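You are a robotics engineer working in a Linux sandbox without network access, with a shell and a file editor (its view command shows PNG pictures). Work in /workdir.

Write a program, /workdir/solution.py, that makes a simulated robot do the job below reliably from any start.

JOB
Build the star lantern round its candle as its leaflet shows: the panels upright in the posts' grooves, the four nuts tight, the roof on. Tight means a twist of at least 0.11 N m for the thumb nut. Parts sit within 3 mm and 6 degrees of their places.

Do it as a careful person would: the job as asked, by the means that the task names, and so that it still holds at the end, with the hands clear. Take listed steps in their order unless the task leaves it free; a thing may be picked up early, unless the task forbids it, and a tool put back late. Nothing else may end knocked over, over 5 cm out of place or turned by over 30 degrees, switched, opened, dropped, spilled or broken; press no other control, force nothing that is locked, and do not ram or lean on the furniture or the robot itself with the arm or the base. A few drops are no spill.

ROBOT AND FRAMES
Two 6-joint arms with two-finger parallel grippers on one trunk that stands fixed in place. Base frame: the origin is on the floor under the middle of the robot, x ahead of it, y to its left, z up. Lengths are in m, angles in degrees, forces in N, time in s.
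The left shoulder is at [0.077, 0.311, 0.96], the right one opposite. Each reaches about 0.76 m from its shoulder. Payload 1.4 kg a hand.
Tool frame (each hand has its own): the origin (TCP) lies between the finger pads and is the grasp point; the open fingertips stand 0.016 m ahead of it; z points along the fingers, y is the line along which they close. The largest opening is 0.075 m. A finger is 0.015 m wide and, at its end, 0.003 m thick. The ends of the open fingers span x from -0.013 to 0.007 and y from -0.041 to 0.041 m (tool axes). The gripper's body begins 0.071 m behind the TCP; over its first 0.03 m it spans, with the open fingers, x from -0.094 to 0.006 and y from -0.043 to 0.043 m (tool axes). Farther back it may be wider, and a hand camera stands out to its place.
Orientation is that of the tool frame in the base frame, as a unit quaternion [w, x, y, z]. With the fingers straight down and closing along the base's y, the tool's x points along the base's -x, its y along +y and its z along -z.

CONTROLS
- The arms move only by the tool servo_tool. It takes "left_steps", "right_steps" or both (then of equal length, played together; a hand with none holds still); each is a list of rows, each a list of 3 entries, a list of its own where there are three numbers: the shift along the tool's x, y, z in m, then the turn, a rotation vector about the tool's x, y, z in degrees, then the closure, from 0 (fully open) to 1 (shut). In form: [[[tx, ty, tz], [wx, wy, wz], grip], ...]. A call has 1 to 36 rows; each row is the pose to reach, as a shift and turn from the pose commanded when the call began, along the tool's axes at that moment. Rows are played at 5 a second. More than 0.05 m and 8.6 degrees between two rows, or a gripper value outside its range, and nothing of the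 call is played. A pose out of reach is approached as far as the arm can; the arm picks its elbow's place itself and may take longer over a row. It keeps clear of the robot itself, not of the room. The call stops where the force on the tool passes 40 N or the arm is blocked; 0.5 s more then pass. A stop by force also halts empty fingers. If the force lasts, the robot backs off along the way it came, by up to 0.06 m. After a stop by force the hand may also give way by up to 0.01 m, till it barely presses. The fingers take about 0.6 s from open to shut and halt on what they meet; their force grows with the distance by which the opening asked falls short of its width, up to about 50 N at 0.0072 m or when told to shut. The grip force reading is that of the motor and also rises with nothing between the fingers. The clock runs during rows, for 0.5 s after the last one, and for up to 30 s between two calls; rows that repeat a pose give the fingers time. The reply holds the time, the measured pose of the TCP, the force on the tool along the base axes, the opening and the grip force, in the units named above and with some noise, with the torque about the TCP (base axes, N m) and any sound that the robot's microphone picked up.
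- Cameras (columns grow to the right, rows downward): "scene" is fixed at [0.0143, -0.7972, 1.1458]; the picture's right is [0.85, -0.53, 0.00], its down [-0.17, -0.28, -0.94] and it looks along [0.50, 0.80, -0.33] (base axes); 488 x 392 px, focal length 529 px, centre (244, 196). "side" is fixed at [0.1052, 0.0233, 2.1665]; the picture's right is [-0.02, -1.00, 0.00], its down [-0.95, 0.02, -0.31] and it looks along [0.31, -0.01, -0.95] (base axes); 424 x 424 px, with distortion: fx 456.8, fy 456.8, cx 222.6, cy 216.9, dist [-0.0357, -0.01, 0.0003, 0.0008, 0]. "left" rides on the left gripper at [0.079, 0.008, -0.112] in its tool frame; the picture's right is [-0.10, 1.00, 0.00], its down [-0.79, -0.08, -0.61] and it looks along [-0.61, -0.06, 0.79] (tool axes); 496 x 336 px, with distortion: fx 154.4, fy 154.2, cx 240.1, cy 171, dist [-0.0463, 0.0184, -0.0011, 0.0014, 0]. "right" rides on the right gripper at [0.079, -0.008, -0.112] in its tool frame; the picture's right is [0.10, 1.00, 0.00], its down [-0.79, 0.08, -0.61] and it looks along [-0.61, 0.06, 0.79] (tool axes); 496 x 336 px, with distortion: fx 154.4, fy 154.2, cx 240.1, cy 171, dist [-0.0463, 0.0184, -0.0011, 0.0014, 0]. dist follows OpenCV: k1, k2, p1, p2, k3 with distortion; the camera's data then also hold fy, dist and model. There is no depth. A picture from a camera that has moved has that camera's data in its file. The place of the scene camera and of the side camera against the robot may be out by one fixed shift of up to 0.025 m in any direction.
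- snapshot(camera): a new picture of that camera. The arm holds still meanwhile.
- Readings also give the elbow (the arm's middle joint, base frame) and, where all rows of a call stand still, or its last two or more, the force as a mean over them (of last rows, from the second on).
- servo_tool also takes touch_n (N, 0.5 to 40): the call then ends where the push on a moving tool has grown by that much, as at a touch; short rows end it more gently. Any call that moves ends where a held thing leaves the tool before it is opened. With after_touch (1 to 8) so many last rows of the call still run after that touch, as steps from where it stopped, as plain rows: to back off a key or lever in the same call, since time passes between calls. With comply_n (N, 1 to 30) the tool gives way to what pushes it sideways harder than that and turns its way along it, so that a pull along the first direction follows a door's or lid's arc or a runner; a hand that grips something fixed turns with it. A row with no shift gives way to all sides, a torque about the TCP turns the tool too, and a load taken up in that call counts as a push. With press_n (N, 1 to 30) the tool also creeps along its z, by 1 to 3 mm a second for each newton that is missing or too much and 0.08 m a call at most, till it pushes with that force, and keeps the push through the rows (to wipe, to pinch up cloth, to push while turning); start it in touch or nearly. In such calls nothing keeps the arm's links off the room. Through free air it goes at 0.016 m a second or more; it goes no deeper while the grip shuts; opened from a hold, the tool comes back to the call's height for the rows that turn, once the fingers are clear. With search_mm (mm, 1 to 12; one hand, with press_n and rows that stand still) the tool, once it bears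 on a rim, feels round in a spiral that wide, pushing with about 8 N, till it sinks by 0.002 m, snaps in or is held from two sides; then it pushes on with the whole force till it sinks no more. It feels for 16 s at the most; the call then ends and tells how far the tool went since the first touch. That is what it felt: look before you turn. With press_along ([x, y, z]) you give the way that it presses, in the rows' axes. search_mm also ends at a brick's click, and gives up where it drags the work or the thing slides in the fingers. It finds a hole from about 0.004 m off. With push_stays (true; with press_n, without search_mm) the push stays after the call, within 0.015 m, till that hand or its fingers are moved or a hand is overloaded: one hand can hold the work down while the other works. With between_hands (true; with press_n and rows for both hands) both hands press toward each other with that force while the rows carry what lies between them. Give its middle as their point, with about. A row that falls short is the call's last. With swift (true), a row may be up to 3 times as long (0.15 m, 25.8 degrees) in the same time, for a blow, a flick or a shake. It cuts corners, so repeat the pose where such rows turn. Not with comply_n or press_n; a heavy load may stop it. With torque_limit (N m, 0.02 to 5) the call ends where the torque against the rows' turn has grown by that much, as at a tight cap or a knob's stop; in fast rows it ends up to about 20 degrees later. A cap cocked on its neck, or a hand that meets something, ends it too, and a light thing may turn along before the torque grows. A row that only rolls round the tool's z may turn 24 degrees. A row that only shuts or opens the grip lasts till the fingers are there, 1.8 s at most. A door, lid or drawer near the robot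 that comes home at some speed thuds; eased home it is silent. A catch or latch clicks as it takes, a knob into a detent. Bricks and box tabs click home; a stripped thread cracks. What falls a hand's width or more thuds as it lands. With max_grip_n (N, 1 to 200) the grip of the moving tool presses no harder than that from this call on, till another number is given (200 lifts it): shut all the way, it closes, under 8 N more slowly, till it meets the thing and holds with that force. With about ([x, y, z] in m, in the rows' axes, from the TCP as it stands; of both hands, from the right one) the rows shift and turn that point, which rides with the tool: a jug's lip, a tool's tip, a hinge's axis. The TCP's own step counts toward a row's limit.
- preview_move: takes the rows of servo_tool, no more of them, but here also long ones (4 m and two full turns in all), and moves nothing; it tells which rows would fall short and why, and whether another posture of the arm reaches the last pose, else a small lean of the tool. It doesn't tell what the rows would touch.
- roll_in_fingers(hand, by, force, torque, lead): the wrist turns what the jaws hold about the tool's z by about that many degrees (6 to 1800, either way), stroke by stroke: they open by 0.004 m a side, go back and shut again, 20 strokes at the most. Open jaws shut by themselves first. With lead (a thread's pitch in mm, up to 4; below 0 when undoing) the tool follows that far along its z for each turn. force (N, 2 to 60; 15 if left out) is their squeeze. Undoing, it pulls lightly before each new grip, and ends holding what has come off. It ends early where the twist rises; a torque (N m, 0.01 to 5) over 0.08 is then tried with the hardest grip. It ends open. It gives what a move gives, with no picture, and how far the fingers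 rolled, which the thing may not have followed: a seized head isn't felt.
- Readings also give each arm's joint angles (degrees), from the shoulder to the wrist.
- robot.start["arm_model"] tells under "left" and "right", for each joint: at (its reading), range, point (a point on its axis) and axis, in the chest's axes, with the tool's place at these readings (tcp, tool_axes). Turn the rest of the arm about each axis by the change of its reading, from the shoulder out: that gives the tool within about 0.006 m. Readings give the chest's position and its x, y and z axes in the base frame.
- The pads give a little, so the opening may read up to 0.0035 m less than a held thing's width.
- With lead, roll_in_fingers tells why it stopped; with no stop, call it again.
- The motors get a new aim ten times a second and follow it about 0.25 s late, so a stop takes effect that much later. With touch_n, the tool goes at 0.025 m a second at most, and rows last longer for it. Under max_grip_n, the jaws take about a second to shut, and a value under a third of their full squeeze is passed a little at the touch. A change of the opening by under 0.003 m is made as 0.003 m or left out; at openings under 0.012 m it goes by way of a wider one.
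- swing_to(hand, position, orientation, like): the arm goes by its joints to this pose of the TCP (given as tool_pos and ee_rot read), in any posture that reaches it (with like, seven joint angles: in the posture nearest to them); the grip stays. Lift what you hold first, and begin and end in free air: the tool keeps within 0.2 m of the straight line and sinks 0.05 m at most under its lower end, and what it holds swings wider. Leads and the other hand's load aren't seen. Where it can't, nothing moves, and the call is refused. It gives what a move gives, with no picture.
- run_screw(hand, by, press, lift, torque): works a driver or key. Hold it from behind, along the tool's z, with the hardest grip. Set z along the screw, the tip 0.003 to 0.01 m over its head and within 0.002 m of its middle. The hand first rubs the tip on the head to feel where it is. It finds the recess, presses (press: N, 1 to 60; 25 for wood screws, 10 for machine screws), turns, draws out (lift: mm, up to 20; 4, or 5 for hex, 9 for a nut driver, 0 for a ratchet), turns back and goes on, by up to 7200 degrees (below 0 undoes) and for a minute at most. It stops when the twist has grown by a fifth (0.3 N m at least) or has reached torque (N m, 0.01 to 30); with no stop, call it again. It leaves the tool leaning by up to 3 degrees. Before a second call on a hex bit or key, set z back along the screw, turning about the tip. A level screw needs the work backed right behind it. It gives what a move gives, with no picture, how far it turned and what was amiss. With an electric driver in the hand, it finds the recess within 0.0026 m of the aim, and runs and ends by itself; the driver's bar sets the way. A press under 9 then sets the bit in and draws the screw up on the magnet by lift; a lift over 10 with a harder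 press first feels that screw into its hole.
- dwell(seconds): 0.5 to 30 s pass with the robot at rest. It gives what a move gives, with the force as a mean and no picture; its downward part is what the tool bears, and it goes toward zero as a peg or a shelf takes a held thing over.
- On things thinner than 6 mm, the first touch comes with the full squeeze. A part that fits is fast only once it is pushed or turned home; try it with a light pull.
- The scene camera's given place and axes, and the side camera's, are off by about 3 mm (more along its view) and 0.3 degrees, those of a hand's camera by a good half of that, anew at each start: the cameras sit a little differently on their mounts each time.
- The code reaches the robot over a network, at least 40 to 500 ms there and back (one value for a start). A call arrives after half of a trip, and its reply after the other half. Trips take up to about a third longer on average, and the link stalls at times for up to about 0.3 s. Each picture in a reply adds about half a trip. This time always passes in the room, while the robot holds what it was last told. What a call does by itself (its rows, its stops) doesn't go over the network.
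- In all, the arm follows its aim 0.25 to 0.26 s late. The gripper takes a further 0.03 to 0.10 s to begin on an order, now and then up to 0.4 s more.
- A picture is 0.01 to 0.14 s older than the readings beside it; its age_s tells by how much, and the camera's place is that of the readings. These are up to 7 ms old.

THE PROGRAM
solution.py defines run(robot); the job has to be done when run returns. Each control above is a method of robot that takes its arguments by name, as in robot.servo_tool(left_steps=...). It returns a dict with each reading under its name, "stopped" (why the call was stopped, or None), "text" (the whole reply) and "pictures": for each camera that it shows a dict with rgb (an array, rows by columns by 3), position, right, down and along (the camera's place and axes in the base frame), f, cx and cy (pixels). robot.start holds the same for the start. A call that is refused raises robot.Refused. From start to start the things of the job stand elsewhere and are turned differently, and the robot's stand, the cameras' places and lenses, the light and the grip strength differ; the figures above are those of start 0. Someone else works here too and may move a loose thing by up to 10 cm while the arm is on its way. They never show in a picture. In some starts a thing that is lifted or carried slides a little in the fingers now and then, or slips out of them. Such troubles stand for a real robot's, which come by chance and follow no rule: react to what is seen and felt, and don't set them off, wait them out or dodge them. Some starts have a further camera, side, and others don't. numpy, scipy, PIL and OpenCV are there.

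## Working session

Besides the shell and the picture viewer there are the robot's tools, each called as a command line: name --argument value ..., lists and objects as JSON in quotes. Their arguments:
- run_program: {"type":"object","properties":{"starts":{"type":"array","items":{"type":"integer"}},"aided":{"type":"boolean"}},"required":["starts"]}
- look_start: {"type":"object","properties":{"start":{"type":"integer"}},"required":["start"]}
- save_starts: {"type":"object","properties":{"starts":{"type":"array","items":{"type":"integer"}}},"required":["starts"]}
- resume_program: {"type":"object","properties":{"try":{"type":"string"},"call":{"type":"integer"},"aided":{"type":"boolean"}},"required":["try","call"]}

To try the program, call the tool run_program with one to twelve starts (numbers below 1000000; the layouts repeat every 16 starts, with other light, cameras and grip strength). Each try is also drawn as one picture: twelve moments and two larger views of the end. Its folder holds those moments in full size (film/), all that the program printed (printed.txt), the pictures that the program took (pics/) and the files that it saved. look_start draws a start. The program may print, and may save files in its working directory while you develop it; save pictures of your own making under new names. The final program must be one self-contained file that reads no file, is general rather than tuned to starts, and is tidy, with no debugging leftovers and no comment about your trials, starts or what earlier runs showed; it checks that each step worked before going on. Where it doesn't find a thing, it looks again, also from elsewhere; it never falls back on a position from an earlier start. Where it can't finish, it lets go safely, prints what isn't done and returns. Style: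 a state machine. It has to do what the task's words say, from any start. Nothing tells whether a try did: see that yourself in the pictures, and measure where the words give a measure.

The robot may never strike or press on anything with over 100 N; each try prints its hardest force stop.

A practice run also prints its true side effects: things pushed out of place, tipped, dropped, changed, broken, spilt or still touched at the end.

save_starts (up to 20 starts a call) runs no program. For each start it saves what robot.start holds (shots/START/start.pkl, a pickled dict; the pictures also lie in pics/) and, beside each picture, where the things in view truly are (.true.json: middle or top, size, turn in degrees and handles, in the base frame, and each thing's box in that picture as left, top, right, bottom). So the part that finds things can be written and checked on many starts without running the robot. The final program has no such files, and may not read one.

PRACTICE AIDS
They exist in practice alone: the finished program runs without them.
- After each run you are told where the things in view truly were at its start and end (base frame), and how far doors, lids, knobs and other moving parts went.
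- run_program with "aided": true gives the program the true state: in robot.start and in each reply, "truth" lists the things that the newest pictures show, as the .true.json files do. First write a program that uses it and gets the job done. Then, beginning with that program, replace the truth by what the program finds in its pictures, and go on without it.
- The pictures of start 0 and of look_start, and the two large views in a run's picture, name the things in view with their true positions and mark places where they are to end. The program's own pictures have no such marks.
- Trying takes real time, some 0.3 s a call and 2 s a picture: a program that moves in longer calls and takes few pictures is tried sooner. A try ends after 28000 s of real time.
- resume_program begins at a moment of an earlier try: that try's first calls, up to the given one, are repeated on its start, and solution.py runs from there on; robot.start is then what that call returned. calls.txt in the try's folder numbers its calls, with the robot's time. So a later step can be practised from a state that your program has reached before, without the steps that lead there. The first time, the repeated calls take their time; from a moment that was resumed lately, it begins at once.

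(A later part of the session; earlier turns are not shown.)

```bash
cd /workdir && cat src/e_world.py src/f_find.py
```

```text
# ---------------------------------------------------------------- the filter

MAT_DOUBT = spread(15, 2, 5, 0.001)


class Thing:
    """A part, or the mat. Its pose is kept in the frame of what carries it: the mat, a hand or the base."""

    def __init__(self, kind, first):
        self.kind, self.shape = kind, SHAPES[kind]
        self.states = slice(first, first + 6)
        self.local = self.carrier = self.seat = self.move = self.last_seen = self.last_figure = None
        self.done, self.searches, self.plans, self.shunned, self.votes = False, 0, 0, [], np.zeros(4)

    @property
    def known(self):
        return self.local is not None and (not isinstance(self.carrier, Thing) or self.carrier.known)

    @property
    def held(self):
        return isinstance(self.carrier, Arm)

    def rides(self, owner):
        """Whether it is owner, or moves with it."""
        return owner in (self, self.carrier) or (isinstance(self.carrier, Thing) and self.carrier.rides(owner))

    @property
    def middle(self):
        return apply(self.T, self.shape.centre)

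    def parent(self):
        if self.carrier is None:
            return np.eye(4)
        return self.carrier.tool() if self.held else self.carrier.T

    @property
    def T(self):
        return self.parent() @ self.local


class World:
    """A Kalman filter over both arms' errors and the poses of all things."""

    KIT = ["mat", "base", "cup", "candle", "frame", "roof"] + ["post", "panel", "nut"] * 4

    def __init__(self, start):
        n = len(ERROR_SPREAD)
        self.arms = [Arm(name, start, i * n) for i, name in enumerate(HANDS)]
        self.things = [Thing(kind, 2 * n + 6 * i) for i, kind in enumerate(self.KIT)]
        self.mat, self.base = self.things[:2]
        self.veils = []
        self.P = np.diag(np.r_[ERROR_SPREAD, ERROR_SPREAD, np.zeros(6 * len(self.KIT))] ** 2)

    def parts(self, kind=None):
        return [thing for thing in self.things[1:] if thing.known and kind in (None, thing.kind)]

    def riders(self, owner):
        return [thing for thing in self.parts() if thing.rides(owner)]

    def figure(self, thing):
        """The shape of a part together with all that rides on it."""
        riders, shape = self.riders(thing), Shape()
        if len(riders) < 2:
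            return thing.shape
        for rider in riders:
            shape.include(rider.shape, inv(thing.T) @ rider.T)
        return shape.close(40, 1200)

    def other(self, arm):
        return self.arms[arm is self.arms[0]]

    def forget(self, states, deviations):
        self.P[states, :] = self.P[:, states] = 0
        self.P[states, states] = np.diag(np.square(deviations))

    def put(self, thing, T, deviations):
        thing.carrier = None if thing is self.mat else self.mat
        thing.local, thing.votes = inv(thing.parent()) @ T, np.array([1.0, 1.0, 0.0, 0.0])
        self.forget(thing.states, deviations)

    def lose(self, thing):
        """From now on the thing's place is unknown."""
        if thing.known:
            thing.last_seen, thing.last_figure, thing.searches = inv(self.mat.T) @ thing.T, self.figure(thing), 0
        thing.local = thing.carrier = thing.seat = None
        thing.done = False
        self.forget(thing.states, np.zeros(6))

    def loosen(self, thing, deviations, about=None):
        """Adds doubt about a thing's pose; its turns are about a point in its carrier's frame."""
        M = twists(pose(np.zeros(3) if about is None else about - thing.local[:3, 3])) * deviations
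        self.P[thing.states, thing.states] += M @ M.T

    def moved(self, arm, kept=np.zeros(6)):
        """A motion keeps these shares of the play in the joints, and adds a new, unknown one."""
        states = slice(arm.states.start + PLAY.start, arm.states.stop)
        arm.errors[PLAY] *= kept
        self.P[states, :] *= kept[:, None]
        self.P[:, states] *= kept
        self.P[states, states] += np.diag((1 - kept ** 2) * PLAY_SPREAD ** 2)

    def slopes(self, owner, camera=False):
        """The twist of a thing, a tool or its camera for a change of each state."""
        J = np.zeros((6, len(self.P)))
        if isinstance(owner, Arm):
            J[:, owner.states] = owner.slopes(camera)
        elif owner is not None:
            J += self.slopes(owner.carrier)
            J[:, owner.states] = twists(owner.T) @ spun(owner.parent()[:3, :3])
        return J

    def hand_over(self, thing, carrier):
        """From now on the thing moves with carrier."""
        T, J = thing.T, self.slopes(thing)
        thing.carrier = carrier
        thing.local = inv(thing.parent()) @ T
        F = np.eye(len(self.P))
        F[thing.states] = np.linalg.solve(twists(T) @ spun(thing.parent()[:3, :3]), J - self.slopes(carrier))
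        self.P = F @ self.P @ F.T

    def shift_states(self, d):
        for arm in self.arms:
            arm.errors = arm.errors + d[arm.states]
        for thing in self.things:
            if thing.local is not None:
                thing.local = nudged(thing.local, d[thing.states])

    def screens(self, *but):
        """The shapes on the table that may hide a thing."""
        screens = [(thing.shape, thing.T, 0.2 * MM) for thing in self.parts() if thing not in but]
        return screens + [(STANDS, self.mat.T, 0.0), (self.mat.shape, self.mat.T, -2 * MM), (PLATFORM, np.eye(4), 0.01)]

    def ground(self, points):
        """The height of what lies under points in the mat's frame: table, mat, rack, rails, base or frame."""
        x, y = points[..., 0] / MM, points[..., 1] / MM
        on_mat = (np.abs(x) < MAT_HALF[0]) & (np.abs(y) < MAT_HALF[1])
        on_rack = (np.abs(x - 42) < 85) & (np.abs(y - 300) < 47)
        on_rails = (np.abs(x - 70) < 70) & (np.abs(np.abs(y + 290) - 30) < 4)
        heights = np.select([on_rack, on_rails, on_mat], [17 * MM, 9 * MM, 0], TABLE_Z - MAT_Z)
        for kind, top in (("base", PLATE), ("frame", FRAME_HEIGHT)):
            for T in [inv(self.mat.T) @ thing.T for thing in self.parts(kind) if not thing.held]:
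                heights[(np.abs(apply(inv(T), points)[..., :2]) < 60 * MM).all(-1)] = T[2, 3] + top * MM
        return heights

    def dropped(self, kind, R, middle):
        """The pose, in the mat's frame, of a part turned by R and let down with its middle over a point."""
        shape = SHAPES[kind]
        T = pose(np.r_[middle[:2], 0] - R @ shape.centre, R)
        points = apply(T, shape.wire)
        heights = self.ground(points)
        if kind == "panel" and R[2, 2] > 0.9:
            heights = np.minimum(heights, 4 * MM)
        return shifted(T, UP * (heights - points[:, 2]).max())

    def stance(self):
        return [(arm.q, arm.opening) for arm in self.arms]

    def stand(self, stance):
        for arm, (q, opening) in zip(self.arms, stance):
            arm.q, arm.opening = q, opening

    def view(self, picture, arm):
        """A hand camera's picture, with how both arms stand in it."""
        view = View(picture, arm, self.stance())
        self.place_view(view)
        return view

    def fit_mounts(self, views):
        """The cameras' places as read on their tools; a mean, since the tools' readings are rounded."""
        for k, arm in enumerate(self.arms):
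            mounts = [inv(link_frames(arm.shoulder, view.stance[k][0])[-1]) @ view.reading
                      for view in views if view.arm is arm]
            arm.mount = nudged(arm.mount, np.mean([offset(arm.mount, mount) for mount in mounts], axis=0))

    def calibrate(self, views, reach):
        """Goes through earlier views with all the first doubt: all at once, then one by one, as the play differs."""
        now = self.stance()
        for batches, widest in (([views], reach), ([[view] for view in views], 4)):
            learned = np.zeros(len(self.P))
            self.forget(self.mat.states, MAT_DOUBT)
            for arm in self.arms:
                self.forget(arm.states, ERROR_SPREAD)
                learned[arm.states] = (arm.errors - USUAL_ERRORS) * (len(batches) == 1)
            for batch in batches:
                self.observe(batch, widest, learned)
                for arm in self.arms:
                    self.moved(arm)
        self.stand(now)

    def place_view(self, view):
        self.stand(view.stance)
        arm = view.arm
        arm.q = joint_angles(arm.shoulder, view.reading @ inv(arm.mount))
        view.T = arm.tool() @ arm.eye()
        view.screens = [(arm.bodies()[0][0], arm.tool(), 1.5 * MM)]
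        view.screens += [(shape, T, 3 * MM) for shape, T in self.other(arm).bodies()]

    def blur(self, view, thing, J):
        """How far off the thing's corners may appear, in pixels."""
        points = apply(thing.T, corners(thing.shape.low, thing.shape.high))
        C = J @ self.P @ J.T
        moves = [np.c_[np.eye(3), -skew(point)] for point in points]
        return view.focal[0] * np.mean([np.sqrt(np.trace(M @ C @ M.T) / 2) / max(norm(point - view.eye), 0.05)
                                        for M, point in zip(moves, points)])

    def observe(self, views, widest=40, learned=0):
        """Updates the filter by the things' edges in hand cameras' pictures, from coarse to fine.

        The states may have been drawn to the same pictures before, by so much as learned.
        """
        total, slopes, reaches = np.zeros(len(self.P)) + learned, {}, {}
        for view in views:
            self.place_view(view)
            eye = self.slopes(view.arm, camera=True)
            for thing in [self.mat] + self.parts():
                slopes[view, thing] = self.slopes(thing) - eye
                reaches[view, thing] = np.clip(2.5 * self.blur(view, thing, slopes[view, thing]), 3, widest)
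        while reaches:
            found = [(Outline(view, thing.shape, thing.T, view.screens + self.screens(thing), reach),
                      slopes[view, thing], reach) for (view, thing), reach in reaches.items()]
            step = np.zeros(len(total))
            for ease in (2.5, 1.5, 1.0):
                information, pull = np.zeros(self.P.shape), np.zeros(len(total))
                for outline, J, reach in found:
                    if len(outline):
                        A, b = outline.evidence(J @ step, ease * (0.25 + 0.2 * reach))
                        information, pull = information + J.T @ A @ J, pull + J.T @ b
                P = np.linalg.solve(np.eye(len(total)) + self.P @ information, self.P)
                step = P @ (pull + information @ total) - total
            total += step
            self.shift_states(step)
            for view in views:
                self.place_view(view)
            if max(reaches.values()) <= 1.5:
                self.P = (P + P.T) / 2
                break
            reaches = {key: max(reach * 0.65, 1.5) for key, reach in reaches.items()}

    def follow(self, thing, views, deviations):
        """Goes after a part that may have shifted on its carrier, with all that rides on it. Returns its merit."""
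        shape, screens, axes = self.figure(thing), self.screens(*self.riders(thing)), thing.parent()[:3, :3]
        T = refine(views, shape, thing.T, screens, deviations, REACHES, axes)
        here, there = (merit(views, shape, each, screens) for each in (thing.T, T))
        if thing is self.base and not thing.held and max(here.edges, there.edges) < 0.28:
            T = hunt(views, shape, thing.T, screens, 0.048)
            there = merit(views, shape, T, screens)
        shift = spun(axes.T) @ offset(thing.T @ pose(shape.centre), T @ pose(shape.centre))
        surprise = min(norm(shift / np.maximum(deviations, spread(2, 3))) ** 2, 40) / 2
        if there.total < here.total + 0.15 * abs(here.total) + 4 + surprise or there.edges < max(0.2, here.edges):
            return here
        thing.local = inv(thing.parent()) @ T
        self.loosen(thing, deviations / 2, apply(thing.local, shape.centre))
        self.observe(views, 3)
        return there

    def read_grooves(self, post, views):
        """Adds up what the views show of a post's grooves, and turns it to suit. Tells whether it had to."""
        votes = post.votes + sum(groove_votes(view, post.T, self.screens(post)) for view in views)
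        quarters = int(np.argmax(votes + np.roll(votes, -1)))
        post.local, post.votes = post.local @ pose(R=rot_z(quarters * np.pi / 2)), np.roll(votes, -quarters)
        return quarters > 0


# ---------------------------------------------------------------- finding things

CELL = 4 * MM


def grid(low, high):
    return np.stack(np.meshgrid(*(np.arange(a, b, CELL) for a, b in zip(low, high)), [0.0], indexing="ij"), -1)[:, :, 0]


def tone_map(views, masks, points, tone):
    """The chance of a tone at a grid of points, as a mean over the views that see each; and their weight."""
    total, weights = 0, 1e-3
    for view, mask in zip(views, masks):
        uv, good = view.project(points)
        weight = good * pixels(mask, uv) * np.minimum(0.25 / np.linalg.norm(points - view.eye, axis=2), 1) ** 2
        total, weights = total + weight * view.chance(tone, uv), weights + weight
    return (total / weights).astype(np.float32), weights


def find_mat(views):
    """A first, rough pose of the mat: the place where a rectangle of its size covers the most teal."""
    low, high, best = (-0.1, -0.9), (1.1, 0.9), (0, None)
    masks = [view.open_part(view.screens, MAT_Z) * (1 - view.chances[GREY] / np.float32(255)) for view in views]
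    for yaw in np.arange(-20, 21, 2.5) * DEG:
        T = pose((0, 0, MAT_Z), rot_z(yaw))
        teal, weights = tone_map(views, masks, apply(T, grid(low, high)), TEAL)
        vote = ((teal - 0.3) * (weights > 0.01)).astype(np.float32)
        score = cv2.boxFilter(vote, -1, tuple(int(2 * half * MM / CELL) | 1 for half in MAT_HALF[::-1]))
        cell = np.unravel_index(score.argmax(), score.shape)
        if score.max() > max(best[0], 0.1):
            best = score.max(), T @ pose([*(low + CELL * np.array(cell)), 0])
    return best[1]


def rest_table():
    """Per kind the ways it can rest: its turn, the period of its yaw, and the yaw steps worth trying."""
    up, side, over = np.eye(3), rot_x(np.pi / 2), rot_x(np.pi)
    table = {"base": [(up, 90, 9)], "frame": [(up, 90, 9)],
             "panel": [(up, 180, 18), (side, 360, 24)],
             "roof": [(up, 90, 6), (rot_x(124.7 * DEG), 360, 18)],
             "post": [(up, 360, 24), (side, 360, 24), (side @ rot_z(np.pi / 2), 360, 24),
                      (side @ rot_z(np.pi), 360, 24)],
             "candle": [(up, 0, 1), (side, 360, 18)],
             "cup": [(up, 0, 1), (over, 0, 1), (side, 360, 12)],
             "nut": [(up, 0, 1), (side, 360, 12), (over, 0, 1)]}
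    return {kind: [(R, [rot_z(period * DEG * k / steps) @ R for k in range(steps)]) for R, period, steps in rests]
            for kind, rests in table.items()}


RESTS = rest_table()
MAIN_TONE = {"base": BROWN, "frame": BROWN, "panel": BLUE, "roof": RED, "post": WOOD, "candle": WAX,
             "cup": BRASS, "nut": BRASS}
STANDING = {"panel": [(np.array(slot) * MM, rot_z(np.pi / 2)) for slot in RACK_SLOTS],
            "frame": [(np.array(FRAME_STAND) * MM, np.eye(3))]}
FLAT, LOOSE, ANYHOW = spread(3, 8, 0.05, 0.05), spread(3, 8, 0.3, 4), spread(3, 8, 3, 8)


def probes(shape, tone, R):
    """Points within and just beside a shape that is turned by R, from the ground under its middle."""
    skin = shape.skin[shape.skin[:, 6] == tone, :3]
    inside = (skin[::len(skin) // 40] - shape.centre) @ R.T * 0.85
    ring = inside + 9 * MM * np.c_[np.resize(circle(1, n=7), (len(inside), 2)), np.zeros(len(inside))]
    ring = np.vstack([ring, inside + (unit(inside * [1, 1, 0]) * 0.15 * shape.radius + 0.8 * (ring - inside))])
    ring = ring[~shape.blocks(shape.centre + 10 * R[2], ring @ R + shape.centre - 0.1 * R[2], 3 * MM)]
    foot = UP * ((shape.tips - shape.centre) @ R[2]).min()
    return inside - foot, ring - foot


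class Finder:
    """Looks for parts in a set of views. All its poses are in the mat's frame."""

    def __init__(self, world, views):
        self.world, self.views, self.mat = world, views, world.mat.T

    def nearest(self, point, count):
        point = apply(self.mat, point)
        seeing = [view for view in self.views if view.project(point)[1]
                  and in_sight(view.eye, point[None], view.screens)[0]]
        return sorted(seeing, key=lambda view: norm(view.eye - point))[:count]

    def guesses(self, kind, low, high):
        """Places where a part's tone fills its shape and no more, best first, with the turns that may fit."""
        for place, R in STANDING.get(kind, ()):
            if (low < place).all() and (place < high).all():
                yield place, [R]
        shape, tone = SHAPES[kind], MAIN_TONE[kind]
        levels = np.arange(-4, 2 * shape.radius / MM, 7) * MM
        masks = [self.mask(view, tone) for view in self.views]
        floor = grid(low, high)
        if kind not in ("base", "frame"):
            floor[..., 2] = self.world.ground(floor)
        pad, (nx, ny) = int(shape.radius / CELL) + 5, floor.shape[:2]
        volume = np.array([np.pad(tone_map(self.views, masks, apply(self.mat, floor + UP * level), tone)[0], pad)
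                           for level in levels])
        turns, scores = [], []
        for rest, yaws in RESTS[kind]:
            inside, beside = probes(shape, tone, rest)
            for R in yaws:
                means = []
                for points in (inside, beside):
                    cells = np.round((points @ (R @ rest.T).T)[:, :2] / CELL).astype(int) + pad
                    layers = np.abs(points[:, 2:] - levels).argmin(1)
                    means.append(sum(volume[k, i:i + nx, j:j + ny] for (i, j), k in zip(cells, layers)) / len(points))
                turns.append(R)
                scores.append(cv2.dilate(means[0] - 0.7 * means[1], None))
        best = cv2.GaussianBlur(np.max(scores, axis=0), (0, 0), 1)
        for _ in range(6):
            i, j = np.unravel_index(best.argmax(), best.shape)
            if best[i, j] < 0.2:
                return
            here = np.array([score[i, j] for score in scores])
            yield low + CELL * np.array([i, j]), [R for R, score in zip(turns, here) if score > 0.85 * here.max() - 0.04]
            cv2.circle(best, (int(j), int(i)), max(int(0.4 * shape.radius / CELL), 4), 0, -1)

    def mask(self, view, tone):
        """Where a view may show something new. Wood can be told only against the mat."""
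        known = [(thing.shape, thing.T, 1.5 * MM) for thing in self.world.parts()
                 if tone == BROWN or MAIN_TONE[thing.kind] != BROWN]
        mask = view.open_part(view.screens + known, self.mat[2, 3])
        if tone == WOOD:
            mask *= 1 - view.open_part([(SHAPES["mat"], self.mat, -2 * MM)], self.mat[2, 3] - 0.01)
        return mask

    def refine(self, shape, T, deviations, views, reaches):
        return inv(self.mat) @ refine(views, shape, self.mat @ T, self.world.screens(), deviations, reaches)

    def merit(self, shape, T, views):
        """The merits of a pose; one that is not upright has to show more."""
        found = merit(views, shape, self.mat @ T, self.world.screens())
        toppled = int(T[2, 2] < 0.99) + int(T[2, 2] < -0.5)
        return found._replace(total=found.total - (0.08 * abs(found.total) + 2) * toppled)

    def settle(self, kind, middle, turns):
        """The best pose of a part near a point: its merits, the pose, and how free it is to shift and lean."""
        shape, dropped = SHAPES[kind], self.world.dropped
        views = self.nearest(np.r_[middle, 0.01 + self.world.ground(np.r_[middle, 0][None])], 6)
        flat, tried, found = LOOSE if kind == "panel" else FLAT, [], []
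        for R in turns:
            T = self.refine(shape, dropped(kind, R, middle), FLAT, views[:3], (8, 3.5))
            T = dropped(kind, T[:3, :3], apply(T, shape.centre))
            tried.append((self.merit(shape, T, views[:3]).total, T))
        for _, T in sorted(tried, key=lambda entry: -entry[0])[:4]:
            T = self.refine(shape, T, flat, views, (3, 2, 1.5))
            found.append((self.merit(shape, T, views), T, flat))
        best, T, _ = max(found, key=lambda entry: entry[0].total)
        middle, ring = apply(T, shape.centre), np.c_[circle(1), np.zeros(16)]
        under = self.world.ground(middle + 1.2 * shape.radius * ring)
        starts = [T] if best.edges < 0.45 else []
        if np.ptp(under) > 0 and kind != "base" and (best.edges < 0.45 or kind not in ("panel", "frame")):
            slope = unit(np.cross(UP, (under.mean() - under) @ ring))
            starts = [T] + [dropped(kind, rot_exp(slope * lean * DEG) @ R, middle)
                            for lean in (14, 30) for R in (T[:3, :3], rot_z(yaw_of(T)))]
        for start in starts:
            T = self.refine(shape, start, ANYHOW, views, (5, 3, 2, 1.5, 1.5))
            leaning = self.merit(shape, T, views)
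            found.append((leaning._replace(total=leaning.total - 0.06 * abs(best.total) - 2), T, ANYHOW))
        return max(found, key=lambda entry: entry[0].total)

    def find(self, things, low, high, needed):
        """Puts missing things of one kind where the views show them, within a window on the table."""
        world, kind, shape, things = self.world, things[0].kind, things[0].shape, list(things)
        for middle, turns in self.guesses(kind, np.array(low), np.array(high)) if self.views else ():
            if any(norm(apply(inv(self.mat), other.middle)[:2] - middle) < 0.013 for other in world.parts()):
                continue
            found, T, doubt = self.settle(kind, middle, turns)
            free = all(gap_between(shape, self.mat @ T, other.shape, other.T, 0) > -3 * MM
                       and norm(apply(self.mat @ T, shape.centre) - other.middle) > 0.012 for other in world.parts())
            if found.edges > 0.15 and found.edges + found.tones > needed and free:
                world.put(things.pop(0), self.mat @ T, doubt / 2)
            if not things:
                return
```

```bash
cd /workdir && cat tools/sh.py tools/rs.py tools/fdev.py tools/fake.py mk.sh; ls runs | tail -40
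```

```text
# sh.py run cols half scale calls... : pictures with overlays, cropped round the current thing (half=0: whole); n or n:x,y ; suffix r = raw
exec(open('/workdir/tools/lib.py').read())
def stream(f):
    f=open(f,'rb')
    while True:
        try: yield pickle.load(f)
        except Exception: return
def looks(run,want=None):
    d=f'/workdir/runs/{run}';n0=int(open(d+'/first.txt').read()) if os.path.exists(d+'/first.txt') else 0
    P={e[0]:e for e in stream(d+'/poses.pkl')}
    A={h:type('A',(),{'mat_colours':[]}) for h in HANDS}
    for n,e in enumerate(stream(d+'/log.pkl')):
        if want is not None and n+n0>max(want): return
        if n and e[0]=='snapshot' and want is not None and n+n0 not in want and (n<150 or n%3==0): A[e[1]['camera']].mat_colours.append(mat_colour(log_colours(e[2]['pictures'][e[1]['camera']]['rgb'])))
        if n and e[0]=='snapshot' and (want is None or n+n0 in want):
            v=View(e[2]['pictures'][e[1]['camera']],A[e[1]['camera']]);p=P.get(n+n0)
            if not p: yield n+n0,v,[],None,None;continue
            _,name,v.T,things,arms,state,cur,known=p;k=HANDS.index(name);v.name=name
            v.screens=[(gripper_shape(round(o/MM)),F[6],1.5*MM) for F,o in arms]+[(CAMERA,arms[1-k][0][6],3*MM)]
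            yield n+n0,v,things,(sum(known[:cur]) if cur is not None and known[cur] else None),state
def others(things,i): return [(SHAPES[k],T,.2*MM) for j,(k,T) in enumerate(things) if j and j!=i]+[(STANDS,things[0][1],0)]
if __name__=='__main__':
    run,cols,half,sc=sys.argv[1],int(sys.argv[2]),int(sys.argv[3]),float(sys.argv[4]);ims=[]
    A=[(int(a.split(':')[0].rstrip('r')),a) for a in sys.argv[5:]];L={e[0]:e for e in looks(run,{n for n,_ in A})}
    for n,a in A:
        _,v,things,cur,state=L[n];im=cv2.resize(v.rgb,None,fx=sc,fy=sc,interpolation=cv2.INTER_CUBIC if sc>1 else cv2.INTER_AREA)
        for i,(k,T) in enumerate(things if 'r' not in a else []):
            o=Outline(v,SHAPES[k],T,v.screens+others(things,i),1.5)
            if len(o):
                for uv,d,s in zip(o.uv,o.shift,o.strength):
                    cv2.circle(im,tuple(np.round(((uv+.5)*sc-.5)*16).astype(int)),9 if sc>1.5 else 4,(0,255,255) if abs(d)<.7 and s>.1 else (255,0,255),-1,cv2.LINE_AA,4)
        if half:
            c=np.array(list(map(int,a.split(':')[1].split(',')))) if ':' in a else v.project(apply(things[cur][1],SHAPES[things[cur][0]].centre*[1,1,.5]))[0] if cur is not None else v.size/2
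            h=int(half*sc);x,y=np.clip((c*sc).astype(int),h,np.array(im.shape[1::-1])-h);im=im[y-h:y+h,x-h:x+h]
        ims.append(im)
    sheet(ims,cols,'/workdir/o.png',labels=[a for _,a in A])
exec(open('/workdir/tools/p1.py').read().split("def do(")[0])
def rs(run,n):
    job,state=restore(f'/workdir/runs/{run}/s{n:04d}.pkl')
    for a in job.world.arms: a.__dict__.setdefault('mat_colours',[])
    for t in job.world.things:
        if t.move: t.move.__dict__.setdefault('lenient',False)
    return job,state
# fdev.py rN start : dry run of the dev build on the fake robot
import sys,os
rn,num=sys.argv[1],int(sys.argv[2]);os.makedirs(f'/tmp/x_start{num}',exist_ok=True);os.chdir(f'/tmp/x_start{num}')
exec(open('/workdir/tools/fake.py').read().split("rate=float(")[0])
for _g in('tap','dev',rn): exec(compile(open(f'/workdir/exp/{_g}.py').read(),_g,'exec'))
st=pickle.load(open(f'/workdir/shots/{num%16}/start.pkl','rb'));R=Fake(st,0,0)
def begin(robot):
    robot=Tap(robot);job=R.job=Job(robot);w=job.world=job.rig.world=world_of(num%16)
    for a in w.arms: a.aim=R.aim[a.name]=link_frames(a.shoulder,a.q)[-1];a.mount=inv(read_pose(st,a.name))@camera_pose(st['pictures'][a.name])
    for t in [t for t in w.things if not t.known]: w.put(t,w.mat.T@pose((-.1,-.2,0)),FLAT)
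    return robot,job,'choose'
Fake.state=property(lambda s:s.job.state);FV.T=np.eye(4)
run(R)
# fake.py faultrate layouts... : kinematic dry run of the state machine, perception stubbed
exec(open('/workdir/tools/p1.py').read().split("def do(")[0])
import traceback,builtins,resource
V=int(os.environ.get('V',0));O=[]
def print(*a): e=sys.exc_info()[1];O.append('{'+' '.join(map(str,a))+(traceback.format_exc()[-900:] if e is not None and not isinstance(e,Trouble) else '')+'}')
class Refused(Exception): pass
class Fake:
    Refused=Refused
    def __init__(s,st,rate,seed):
        s.start=st;s.r=dict(st);s.aim={h:read_pose(st,h) for h in HANDS};s.t=0;s.rate=rate;s.rng=np.random.default_rng(seed);s.empty=False;s.n=0;s.lies={}
    def reply(s,stop=None):
        r=dict(s.r);r['stopped']=stop
        for h in HANDS:
            x,y,z,w=Rotation.from_matrix(s.aim[h][:3,:3]).as_quat();r[h+'_tool_pos']=s.aim[h][:3,3];r[h+'_ee_rot']=[w,x,y,z]
        return r
    def swing_to(s,hand,position,orientation,like):
        assert len(like)==7;json.dumps([position,orientation,like]);w,x,y,z=orientation;s.aim[hand]=pose(position,Rotation.from_quat([x,y,z,w]).as_matrix());return s.reply()
    def roll_in_fingers(s,hand,**k): s.r[hand+'_finger_gap']=.025;r=s.reply();r['text']='';return r
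    def dwell(s,**k): return s.reply()
    def snapshot(s,camera): s.t+=.7;s.n+=1;return {'pictures':{camera:None}}
    def servo_tool(s,swift=False,**k):
        h=[h for h in HANDS if h+'_steps' in k][0];rows=k[h+'_steps'];json.dumps(k);assert 0<len(rows)<=36;s.t+=.2*len(rows)+.7;s.n+=1
        P=[np.eye(4)]+[pose(r[0],rot_exp(np.array(r[1])*DEG)) for r in rows];m=3 if swift else 1
        for a,b in zip(P,P[1:]):
            d=offset(a,b);assert norm(d[:3])<.05*m and norm(d[3:])<8.6*DEG*m,('row too long',d)
        arm=s.job.world.arms[HANDS.index(h)];q=joint_angles(arm.shoulder,s.aim[h]@np.array(P))
        if not((q>LIMITS[:,0]-2*DEG)&(q<LIMITS[:,1]+2*DEG)).all(): O.append('{LIMIT}')
        s.aim[h]=s.aim[h]@P[-1];g=rows[-1][2];assert 0<=g<=1;mv=s.job.move;key=h+'_finger_gap'
        if g<1: s.r[key]=.075*(1-g)
        elif 'max_grip_n' in k: s.r[key]=mv.width-.0005
        elif not arm.width: s.r[key]=0
        if mv: s.r[h+'_moment']=[0,0,.3*(mv.turned*LEAD>=NUT_TRAVEL)]
        if 'torque_limit' in k and mv.turned*LEAD>=NUT_TRAVEL: return s.reply('torque')
        if s.rng.random()<s.rate and s.state not in('survey','finish'):
            t=s.job.thing
            if arm.width and t.held and t.kind!='base' and s.rng.random()<.7:
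                s.r[key]=0;O.append('SLIP');w=s.job.world;rest=RESTS[t.kind][s.rng.integers(t.kind=='panel',len(RESTS[t.kind]))][0]
                for _ in range(999):
                    T=w.dropped(t.kind,rot_z(s.rng.uniform(0,6.3))@rest,np.clip(apply(inv(w.mat.T),t.middle)[:2]+s.rng.normal(0,.07,2),(-.16,-.36),(.08,.36)))
                    if T[2,3]<.05 and Space(w,arm,alone=True).gaps([(t.shape,w.mat.T@shifted(T,UP*.006))],.005).min()>.004 and w.ground(apply(T,t.shape.tips)).max()<=0: break
                s.lies[t]=T;O.append(f'tilt{np.degrees(tilt_of(T)):.0f}')
                return s.reply('slip')
            O.append('STOP');return s.reply('stop')
        return s.reply()
class FV:
    def __init__(s,arm): s.eye=(arm.tool()@arm.eye())[:3,3];s.arm=arm
World.view=lambda w,p,arm:FV(arm)
def observe(w,views,widest=40):
    pass
def _rg(w,post,views): post.votes=np.array([9.,9,0,0]);return False
World.observe=observe;World.follow=lambda *a:Merit(50,.5,.8,500);World.read_grooves=_rg
def merit(views,shape,T,screens): return Merit(0,0,0,500) if R.job.thing in R.lies else Merit(100-T[2,3]*10,.5,.8,500)
def find(f,things,low,high,needed):
    t=things[0];T=R.lies.pop(t,t.last_seen)
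    if T is not None: f.world.put(t,f.mat@T,FLAT)
Finder.find=find
rate=float(sys.argv[1])
for s in map(int,sys.argv[2:]):
    t0=time.time();O.clear();st=pickle.load(open(f'/workdir/shots/{s%16}/start.pkl','rb'));R=Fake(st,rate,s);job=R.job=Job(R);w=job.world=job.rig.world=world_of(s%16)
    for a in w.arms: a.aim=R.aim[a.name]=link_frames(a.shoulder,a.q)[-1];a.mount=inv(read_pose(st,a.name))@camera_pose(st['pictures'][a.name])
    n=[t for t in w.things if not t.known]
    for t in n:
        for x,y in itertools.product((-100,-60,-140,0),(-200,-150,-250,200,-300,-100,0)):
            T=w.mat.T@pose((x*MM,y*MM,0))
            if all(gap_between(t.shape,T,o.shape,o.T,.03)>=.03 for o in w.parts()): w.put(t,T,FLAT);break
    state='choose'
    try:
        while state:
            R.state=state;m=job.move
            if state=='take':
                P=m.thing.T@m.taken;Q=m.goal.T@m.held;sl=np.degrees(norm(offset(m.taken,m.held)[3:]))
                O.append(f'{m.thing.kind[:4]}{"~" if m.goal.seat is None else m.goal.seat}{m.arm.name[0].upper()}({np.degrees(np.arccos(min(-P[2,2],1))):.0f}/{np.degrees(np.arccos(min(-Q[2,2],1))):.0f})'+f'c{m.cost:.0f}'+'l'*m.lenient+(f's{sl:.0f}' if sl>1 else '')+(f'E{m.stop*1e3:.0f}' if m.stop else ''))
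            if V: O.append(state)
            old=state;n0=sum(job.setbacks.values());b=_io.BytesIO();r=job.rig.robot;job.rig.robot=None;_P(b,4).dump((job,state));job.rig.robot=r
            state=job.step(state)
            if sum(job.setbacks.values())>n0 and ('no ' in O[-1] or 'reach' in O[-1]):
                open(f'/tmp/fk{s}_{n0}.pkl','wb').write(b.getvalue());O.append(f'[{n0}]')
                if os.environ.get('Q'): break
            if old=='mount' and state=='screw': a,b=job.free_rolls(job.move.arm);O.append(f'<{job.move.arm.name[0]}{np.degrees(b-a):.0f}>')
            if old=='redirect' and state=='carry': O.append(f'>{job.move.goal.seat}')
            if old=='release' and m.thing is w.base: O.append(f'@{w.base.T[0,3]*1e3:.0f},{w.base.T[1,3]*1e3:.0f},{np.degrees(wrap(yaw_of(w.base.T),np.pi/2)):.0f}')
    except Exception: O.append(traceback.format_exc()[-1100:])
    builtins.print(s,*O,f'| t={R.t:.0f} n={R.n} cpu={time.time()-t0:.0f} mem={resource.getrusage(0).ru_maxrss>>10}',flush=True)
#!/bin/sh
cd /workdir; cat src/[a-y]_*.py exp/pk.py exp/tap.py exp/dev.py exp/$1.py > solution.py; python -m py_compile solution.py
014_start44
014_start45
014_start47
015_start11
016_start48
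016_start49
016_start50
016_start51
016_start52
016_start53
016_start56
016_start57
016_start58
016_start59
016_start62
016_start63
017_start64
017_start65
017_start68
017_start70
017_start71
017_start72
017_start73
017_start74
017_start75
017_start76
017_start77
017_start78
018_start80
018_start82
018_start83
018_start84
018_start85
018_start86
018_start87
018_start89
018_start92
018_start93
018_start94
018_start95
```

```bash
cd /workdir && cat src/g_space.py src/i_rig.py
```

```text
# ---------------------------------------------------------------- free space

class Trouble(Exception):
    """A step that did not go as planned."""


class Space:
    """What one arm has to keep clear of, as the world stands."""

    def __init__(self, world, arm, skip=(), alone=False, more=()):
        self.arm, mat = arm, world.mat.T
        self.load = [(thing.shape, inv(arm.tool()) @ thing.T) for thing in world.riders(arm)]
        self.solids = [(thing.shape, thing.T, 0) for thing in world.parts()
                       if not thing.rides(arm) and thing not in skip]
        self.solids += [(shape, mat, 0) for shape in (world.mat.shape, STANDS, TABLE_TOP, *world.veils)]
        self.solids += [(*body, 0) for body in more]
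        self.solids += [(ROOM, mat, 0.012), (PLATFORM, np.eye(4), 0.012)]
        if not alone:
            self.solids += [(shape, T, 0.02) for shape, T in world.other(arm).bodies()]
        self.backs = np.array([inv(T) for _, T, _ in self.solids])
        self.boxes = np.array([[shape.low - grow, shape.high + grow] for shape, _, grow in self.solids])

    def gaps(self, bodies, enough):
        """The clearances, where less than enough, between posed shapes and the solids."""
        found = []
        for body, B in bodies:
            centres = self.backs[:, :3] @ B @ np.r_[body.centre, 1]
            apart = np.linalg.norm(centres - np.clip(centres, self.boxes[:, 0], self.boxes[:, 1]), axis=1)
            for k in np.nonzero(apart < body.radius + enough)[0]:
                shape, T, grow = self.solids[k]
                found.append(gap_between(shape, T, body, B, enough + grow) - grow)
        return np.array(found + [enough])

    def gap(self, q, enough):
        """The clearance of the arm, with what it holds, at the readings q."""
        bodies = self.arm.bodies(q)
        return self.gaps(bodies + [(shape, bodies[0][1] @ T) for shape, T in self.load], enough).min()

    def branches(self, root, tree):
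        """Ways on from a posture: straight up or back, by the shoulder, up to parking height, then by chance."""
        T, rng = self.arm.tool(root[0][0]), np.random.default_rng(0)
        moves = self.arm.solve(np.array([shifted(T, d) for d in (0.04 * UP, -0.05 * T[:3, 2], 0.09 * UP)]))
        lifts = [np.clip(root[0][0] + high * np.array([0, -1, 0, 0.4, 0, 0]) * DEG, *LIMITS.T) for high in (7, 14, 24)]
        for q in sorted((q for q in [*moves, *lifts] if not np.isnan(q[0])), key=lambda q: swept(q, root[0][0])):
            yield root, q
        for way, gap in tree[::-1]:
            yield (way, gap), np.r_[way[-1][0], PARKED[1:4], way[-1][4:]]
        for _ in range(60):
            way, gap = tree[rng.integers(len(tree))]
            yield (way, gap), self.arm.solve(shifted(self.arm.tool(way[-1]), rng.normal((-0.015, 0, 0.025), 0.035)))

    def free(self, a, b, first, last, margin):
        """Whether the way from a to b keeps a clearance that starts at first, grows to margin and ends at last."""
        length = swept(a, b)
        u = np.linspace(0, 1, int(length / 0.012) + 2)
        grown = margin / 0.12 * np.maximum(length * u - 0.02, 0)
        needs = np.minimum(np.minimum(first + grown, last + grown[::-1]), margin) - 1e-6
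        return all(self.gap(a + u[k] * (b - a), margin) >= needs[k] for k in np.argsort(np.arange(len(u)) * 0.618 % 1))

    def route(self, start, end, margin):
        """The corners of a free way between two postures, or None. Ways grow from both ends till they meet."""
        trees = [[([q], self.gap(q, margin) - 1.5 * MM)] for q in (start, end)]
        (_, first), (_, last) = trees[0][0], trees[1][0]
        if last < -4 * MM:
            return None
        if self.free(start, end, first, last, margin):
            return [end]
        for growths in zip(*(self.branches(tree[0], tree) for tree in trees)):
            for side, ((way, before), q) in enumerate(growths):
                gap = -1 if np.isnan(q[0]) else self.gap(q, margin) - 1.5 * MM
                if gap < min(before, 0.01) - 1e-6 or not self.free(way[-1], q, before, gap, margin):
                    continue
                trees[side].append((way + [q], gap))
                for other, there in trees[1 - side][:7] + trees[1 - side][7:][-4:]:
                    if self.free(q, other[-1], gap, there, margin):
                        return (way + [q] + other[::-1])[::1 - 2 * side][1:]
        return None


MARGIN, NARROW_MARGIN = 0.018, 0.007
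PARKED = np.array([0, -10, 95, 70, 0, 0]) * DEG


def swept(a, b):
    """About how far the hand's parts go between two postures."""
    return norm((b - a) * [0.45, 0.45, 0.4, 0.28, 0.2, 0.11])


def strain(q):
    """A cost for postures near a joint's limit, or far from plain."""
    room = np.minimum(q - LIMITS[:, 0], LIMITS[:, 1] - q) / DEG
    stretched = np.maximum(8 - room[..., 2], 0)
    return (np.maximum(1 - room / [10, 10, 22, 10, 25, 12], 0) ** 2).sum(-1) * 3 + (q[..., 4] / 0.8) ** 2 + stretched


def viewpoints(world, arm, points, before=(), busy=(), distance=0.17):
    """Postures that show the points from near by, and from another side than before; best first.

    The posed shapes in busy are where the other arm is going to be.
    """
    middle, space = np.mean(points, axis=0), Space(world, arm)
    heading = np.arctan2(*(middle - arm.shoulder[:3, 3])[1::-1])
    turns = np.array([rot_z(heading) @ rot_y(np.pi - tilt * DEG) @ rot_x(side * DEG) @ rot_z(roll * DEG)
                      for tilt in (0, 18, 36, 54, 72) for side in (-25, 0, 25) for roll in (-90, -45, 0, 45, 90)])
    sights = unit([(-0.3, 0, 1), (-0.55, -0.6, 1), (-0.55, 0.6, 1), (-0.2, -0.35, 1), (-0.2, 0.35, 1),
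                   (0.1, -0.7, 1), (0.1, 0.7, 1), (0.15, 0, 1)])
    ranges = distance * np.array([1, 1.15, 1.35, 1.6, 1.9, 2.3])
    R, sight, far = (np.array(column) for column in zip(*itertools.product(turns, sights, ranges)))
    rays, poses = np.einsum("nij,nj->ni", R, sight), np.tile(np.eye(4), (len(R), 1, 1))
    poses[:, :3, :3], poses[:, :3, 3] = R, middle - rays * far[:, None] - R @ arm.eye()[:3, 3]
    qs, poses = np.vstack([arm.solve(poses), arm.q]), np.vstack([poses, [arm.tool()]])
    eyes = poses @ arm.eye()
    seen = np.einsum("npi,nij->npj", points - eyes[:, None, :3, 3], eyes[:, :3, :3])
    framed = (np.abs(seen[..., :2]) < seen[..., 2:] * [1.4, 0.98]).all((1, 2))
    rays = middle - eyes[:, :3, 3]
    costs = 3 * np.linalg.norm(rays, axis=1) / distance + 3 * (unit(rays)[:, 2] + 0.65) ** 2
    costs += strain(qs) + 0.35 * np.linalg.norm(qs - arm.q, axis=1) + np.where(framed, 0, np.nan)
    costs[-1] -= 0.7
    for eye in before:
        costs += 4 * (unit(rays) @ unit(middle - eye)) ** 4
    order = np.argsort(costs)[:np.isfinite(costs).sum()]
    hand = np.vstack([arm.bodies()[0][0].tips[::7], CAMERA.tips[::3]])
    hands = np.einsum("nij,pj->npi", poses[order, :3, :3], hand) + poses[order, None, :3, 3]
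    free = np.ones(len(order), bool)
    for shape, T, grow in space.solids + [(*body, 0.013) for body in busy]:
        local = apply(inv(T), hands)
        near = free[:, None] & ((local > shape.low - grow - 0.022) & (local < shape.high + grow + 0.022)).all(2)
        near[near] = shape.distance(local[near]) < grow + 0.022
        free &= ~near.any(1)
    screens = [(shape, T, grow) for shape, T, grow in world.screens()
               if shape.distance(apply(inv(T), points)).min() > 2 * MM + grow]
    screens += [(shape, T, 3 * MM) for shape, T in (busy[:4] or world.other(arm).bodies())]
    for k in order[free][:500]:
        bodies = arm.bodies(qs[k])
        if (in_sight(eyes[k, :3, 3], points, screens + [(*bodies[0], 2 * MM)]).mean() > 0.6
                and space.gap(qs[k], 0.025) > 0.02
                and all(gap_between(*body, *other, 0.035) >= 0.035 for body in bodies for other in busy)):
            yield qs[k]


# ---------------------------------------------------------------- moving and looking

# A fading shake of the joints frees them of their friction, so that they come to rest on their aim.
SHAKE = np.array([0.5, 0.6, -0.6, 0.5, 0.3, 0.45]) * DEG
FADE = np.r_[np.linspace(1.4, 0.3, 14), 0]
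FULL, GENTLE, UPRIGHT, STILL = np.array([[1] * 6, [0.55, 0.8, 0.8, 0.8, 0.7, 0.8], [0, 0.8, 0.8, 0.8, 0, 0], [0] * 6])
LASTING = np.array([0, 1, 1, 1, 1, 1])


class Stopped(Trouble):
    """The robot ended a motion before its last row."""


class FellShort(Trouble):
    """The arm could not take a pose."""


class Rig:
    """The robot's controls, in terms of true poses. It keeps the world up to date."""

    def __init__(self, robot, world):
        self.robot, self.world = robot, world

    def note(self, reply):
        for arm in self.world.arms:
            arm.read(reply)
        return reply

    def play(self, arm, qs, **options):
        """Commands the postures one by one, allowing for the droop under a load."""
        for first in range(0, len(qs), 36):
            aims = [link_frames(arm.shoulder, q + arm.droop)[-1] for q in qs[first:first + 36]]
            steps = [inv(arm.aim) @ T for T in aims]
            rows = [[D[:3, 3].tolist(), (rot_log(D[:3, :3]) / DEG).tolist(), arm.closure] for D in steps]
            reply = self.note(self.robot.servo_tool(**{arm.name + "_steps": rows}, **options))
            arm.aim = aims[-1]
            if reply["stopped"] or any("reach" in key for key in reply):
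                arm.aim, arm.adrift = read_pose(reply, arm.name), True
                raise Stopped(reply["stopped"]) if reply["stopped"] else FellShort(f"the {arm.name} arm fell short")
            if arm.width and not arm.holds:
                raise Trouble(f"the {arm.name} hand is empty")
        return reply

    def steady(self, arm):
        """After a stop, the pose that the arm is told to keep is not known exactly. This sets it anew."""
        if arm.adrift:
            x, y, z, w = Rotation.from_matrix(arm.aim[:3, :3]).as_quat()
            with contextlib.suppress(self.robot.Refused):
                reply = self.robot.swing_to(hand=arm.name, position=arm.aim[:3, 3].tolist(),
                                            orientation=[w, x, y, z], like=list(arm.joints))
                arm.adrift = bool(self.note(reply)["stopped"])

    @staticmethod
    def commanded(arm):
        return joint_angles(arm.shoulder, arm.aim) - arm.droop

    def aimed(self, arm):
        """The true pose that the tool is told to take."""
        return arm.tool(self.commanded(arm) + arm.errors[PLAY] * LASTING)

    @staticmethod
    def posture(arm, T):
        q = joint_angles(nudged(arm.shoulder, arm.errors[SHOULDER]), T, arm.errors[LINKS])
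        if np.isnan(q).any():
            raise Trouble("out of reach")
        return q - arm.bends(q) - arm.errors[PLAY] * LASTING

    @staticmethod
    def glide(arm, a, b):
        """Postures from one to another that start and end softly."""
        poses = [link_frames(arm.shoulder, q)[-1] for q in np.linspace(a, b, 9)]
        steps = np.array([offset(A, B) for A, B in zip(poses, poses[1:])])
        longest = max(np.linalg.norm(steps[:, :3], axis=1).max() / 0.045, np.linalg.norm(steps[:, 3:], axis=1).max() / 0.14)
        u = np.linspace(0, 1, int(12 * longest * (1.3 if arm.width else 1)) + 3)[1:, None]
        return list(a + u * u * (3 - 2 * u) * (b - a))

    def travel(self, arm, q, margin=MARGIN):
        """Takes a free way to a posture, and tells whether there was one."""
        self.steady(arm)
        if swept(q, self.commanded(arm)) < MM:
            return True
        way = Space(self.world, arm).route(arm.q, q, margin)
        if way is not None:
            self.world.moved(arm)
            self.play(arm, [row for a, b in zip([self.commanded(arm)] + way, way) for row in self.glide(arm, a, b) + [b]])
        return way is not None

    def line(self, arm, T, shake=STILL, step=5 * MM, fade=True, **options):
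        """Goes straight to a pose, shaking the joints by the given shares on the way and at its end."""
        now = self.aimed(arm)
        d = offset(now, T)
        count = int(max(norm(d[:3]), 0.1 * norm(d[3:])) / step) + 1
        qs = [self.posture(arm, nudged(now, d * k / count)) for k in range(1, count + 1)]
        sizes = np.r_[np.ones(max(count - 4, 0)), FADE] if fade and shake.any() else np.r_[np.ones(count), 0]
        qs += qs[-1:] * (len(sizes) - count)
        self.world.moved(arm, np.exp(-swept(qs[-1], arm.q) / 0.15) * np.r_[0.95 * (shake is UPRIGHT), [0.97] * 5])
        self.play(arm, qs + np.outer(sizes * (-1) ** np.arange(len(sizes)), shake * SHAKE), **options)

    def withdraw(self, arm, way):
        """Moves the tool by a shift, or by as much of it as is in reach."""
        for share in (1, 0.7, 0.4, 0.2):
            T = shifted(arm.tool(), share * way)
            if not np.isnan(arm.solve(T)[0]):
                return self.line(arm, T, GENTLE, 6 * MM, fade=False)

    def stir(self, arm, T, radius, depth):
        """Comes to a pose where a part bears on a rim, feels round in circles and twists, and goes on down by depth."""
        now, k = self.aimed(arm), np.arange(1, 29)
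        size = np.interp(k, (1, 5, 13, 21, 28), (0, 0.5, 1, 1, 0))[:, None]
        circles = size * radius * np.c_[np.cos(k * 0.9), np.sin(k * 0.9), np.zeros((len(k), 3)), 22 * np.sin(k * 0.62)]
        bearing = np.interp(k, (0, 4, 20, 25), (0, 0.5 * MM, min(4 * MM, depth), 0))
        way = np.minimum(k / 4, 1)[:, None] * offset(now, T) + circles
        way[:, :3] += np.outer(bearing, arm.downward()) - np.outer(np.interp(k, (20, 25), (0, depth)), UP)
        self.world.moved(arm, 0.97 * LASTING)
        shake = 0.8 * np.minimum(2 * size, 1) * (-1) ** k[:, None] * GENTLE * SHAKE
        self.play(arm, [self.posture(arm, nudged(now, d)) for d in way] + shake)

    def turn(self, arm, path, start, end, step, **options):
        """Follows a path of poses, given by an angle, with a soft start and end."""
        u = np.linspace(0, 1, int(1.5 * abs(end - start) / step) + 3)[1:]
        qs = [self.posture(arm, path(angle)) for angle in start + u * u * (3 - 2 * u) * (end - start)]
        sizes = np.r_[np.ones(len(qs) - 1), 0.7, 0.45, 0.25, 0]
        self.world.moved(arm)
        self.play(arm, qs + qs[-1:] * 3 + np.outer(sizes * (-1) ** np.arange(len(sizes)), GENTLE * SHAKE),
                  swift=True, **options)

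    def twist(self, arm, T):
        """Eases the tool to a pose, and tells the torque about the upright that then bears on it."""
        q = self.posture(arm, T)
        self.world.moved(arm, 0.97 * LASTING)
        reply = self.play(arm, q + np.outer([-0.6, 0.5, -0.4, 0.3, -0.2, 0, 0, 0, 0], GENTLE * SHAKE))
        return reply[arm.name + "_moment"][2]

    def weigh(self, arm, shake, trust):
        """Takes a share of what the joints fall short after a shake in free air as their droop."""
        droop = arm.droop + trust * (self.commanded(arm) - arm.q) * (shake > 0)
        arm.droop = np.clip(droop, -1.8 * DEG, 1.8 * DEG)

    def fingers(self, arm, opening):
        arm.closure, arm.width = 1 - opening / 0.075, 0.0
        self.play(arm, [self.commanded(arm)])

    def grip(self, arm, force):
        arm.closure, arm.width = 1.0, 0.0
        self.play(arm, [self.commanded(arm)] * 2, max_grip_n=force)
        arm.width = max(arm.opening, 0.1 * MM)

    def snap(self, arm):
        return self.world.view(self.robot.snapshot(camera=arm.name)["pictures"][arm.name], arm)

    def look(self, *arms):
        views = [self.snap(arm) for arm in arms]
        self.world.observe(views)
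        return views
```

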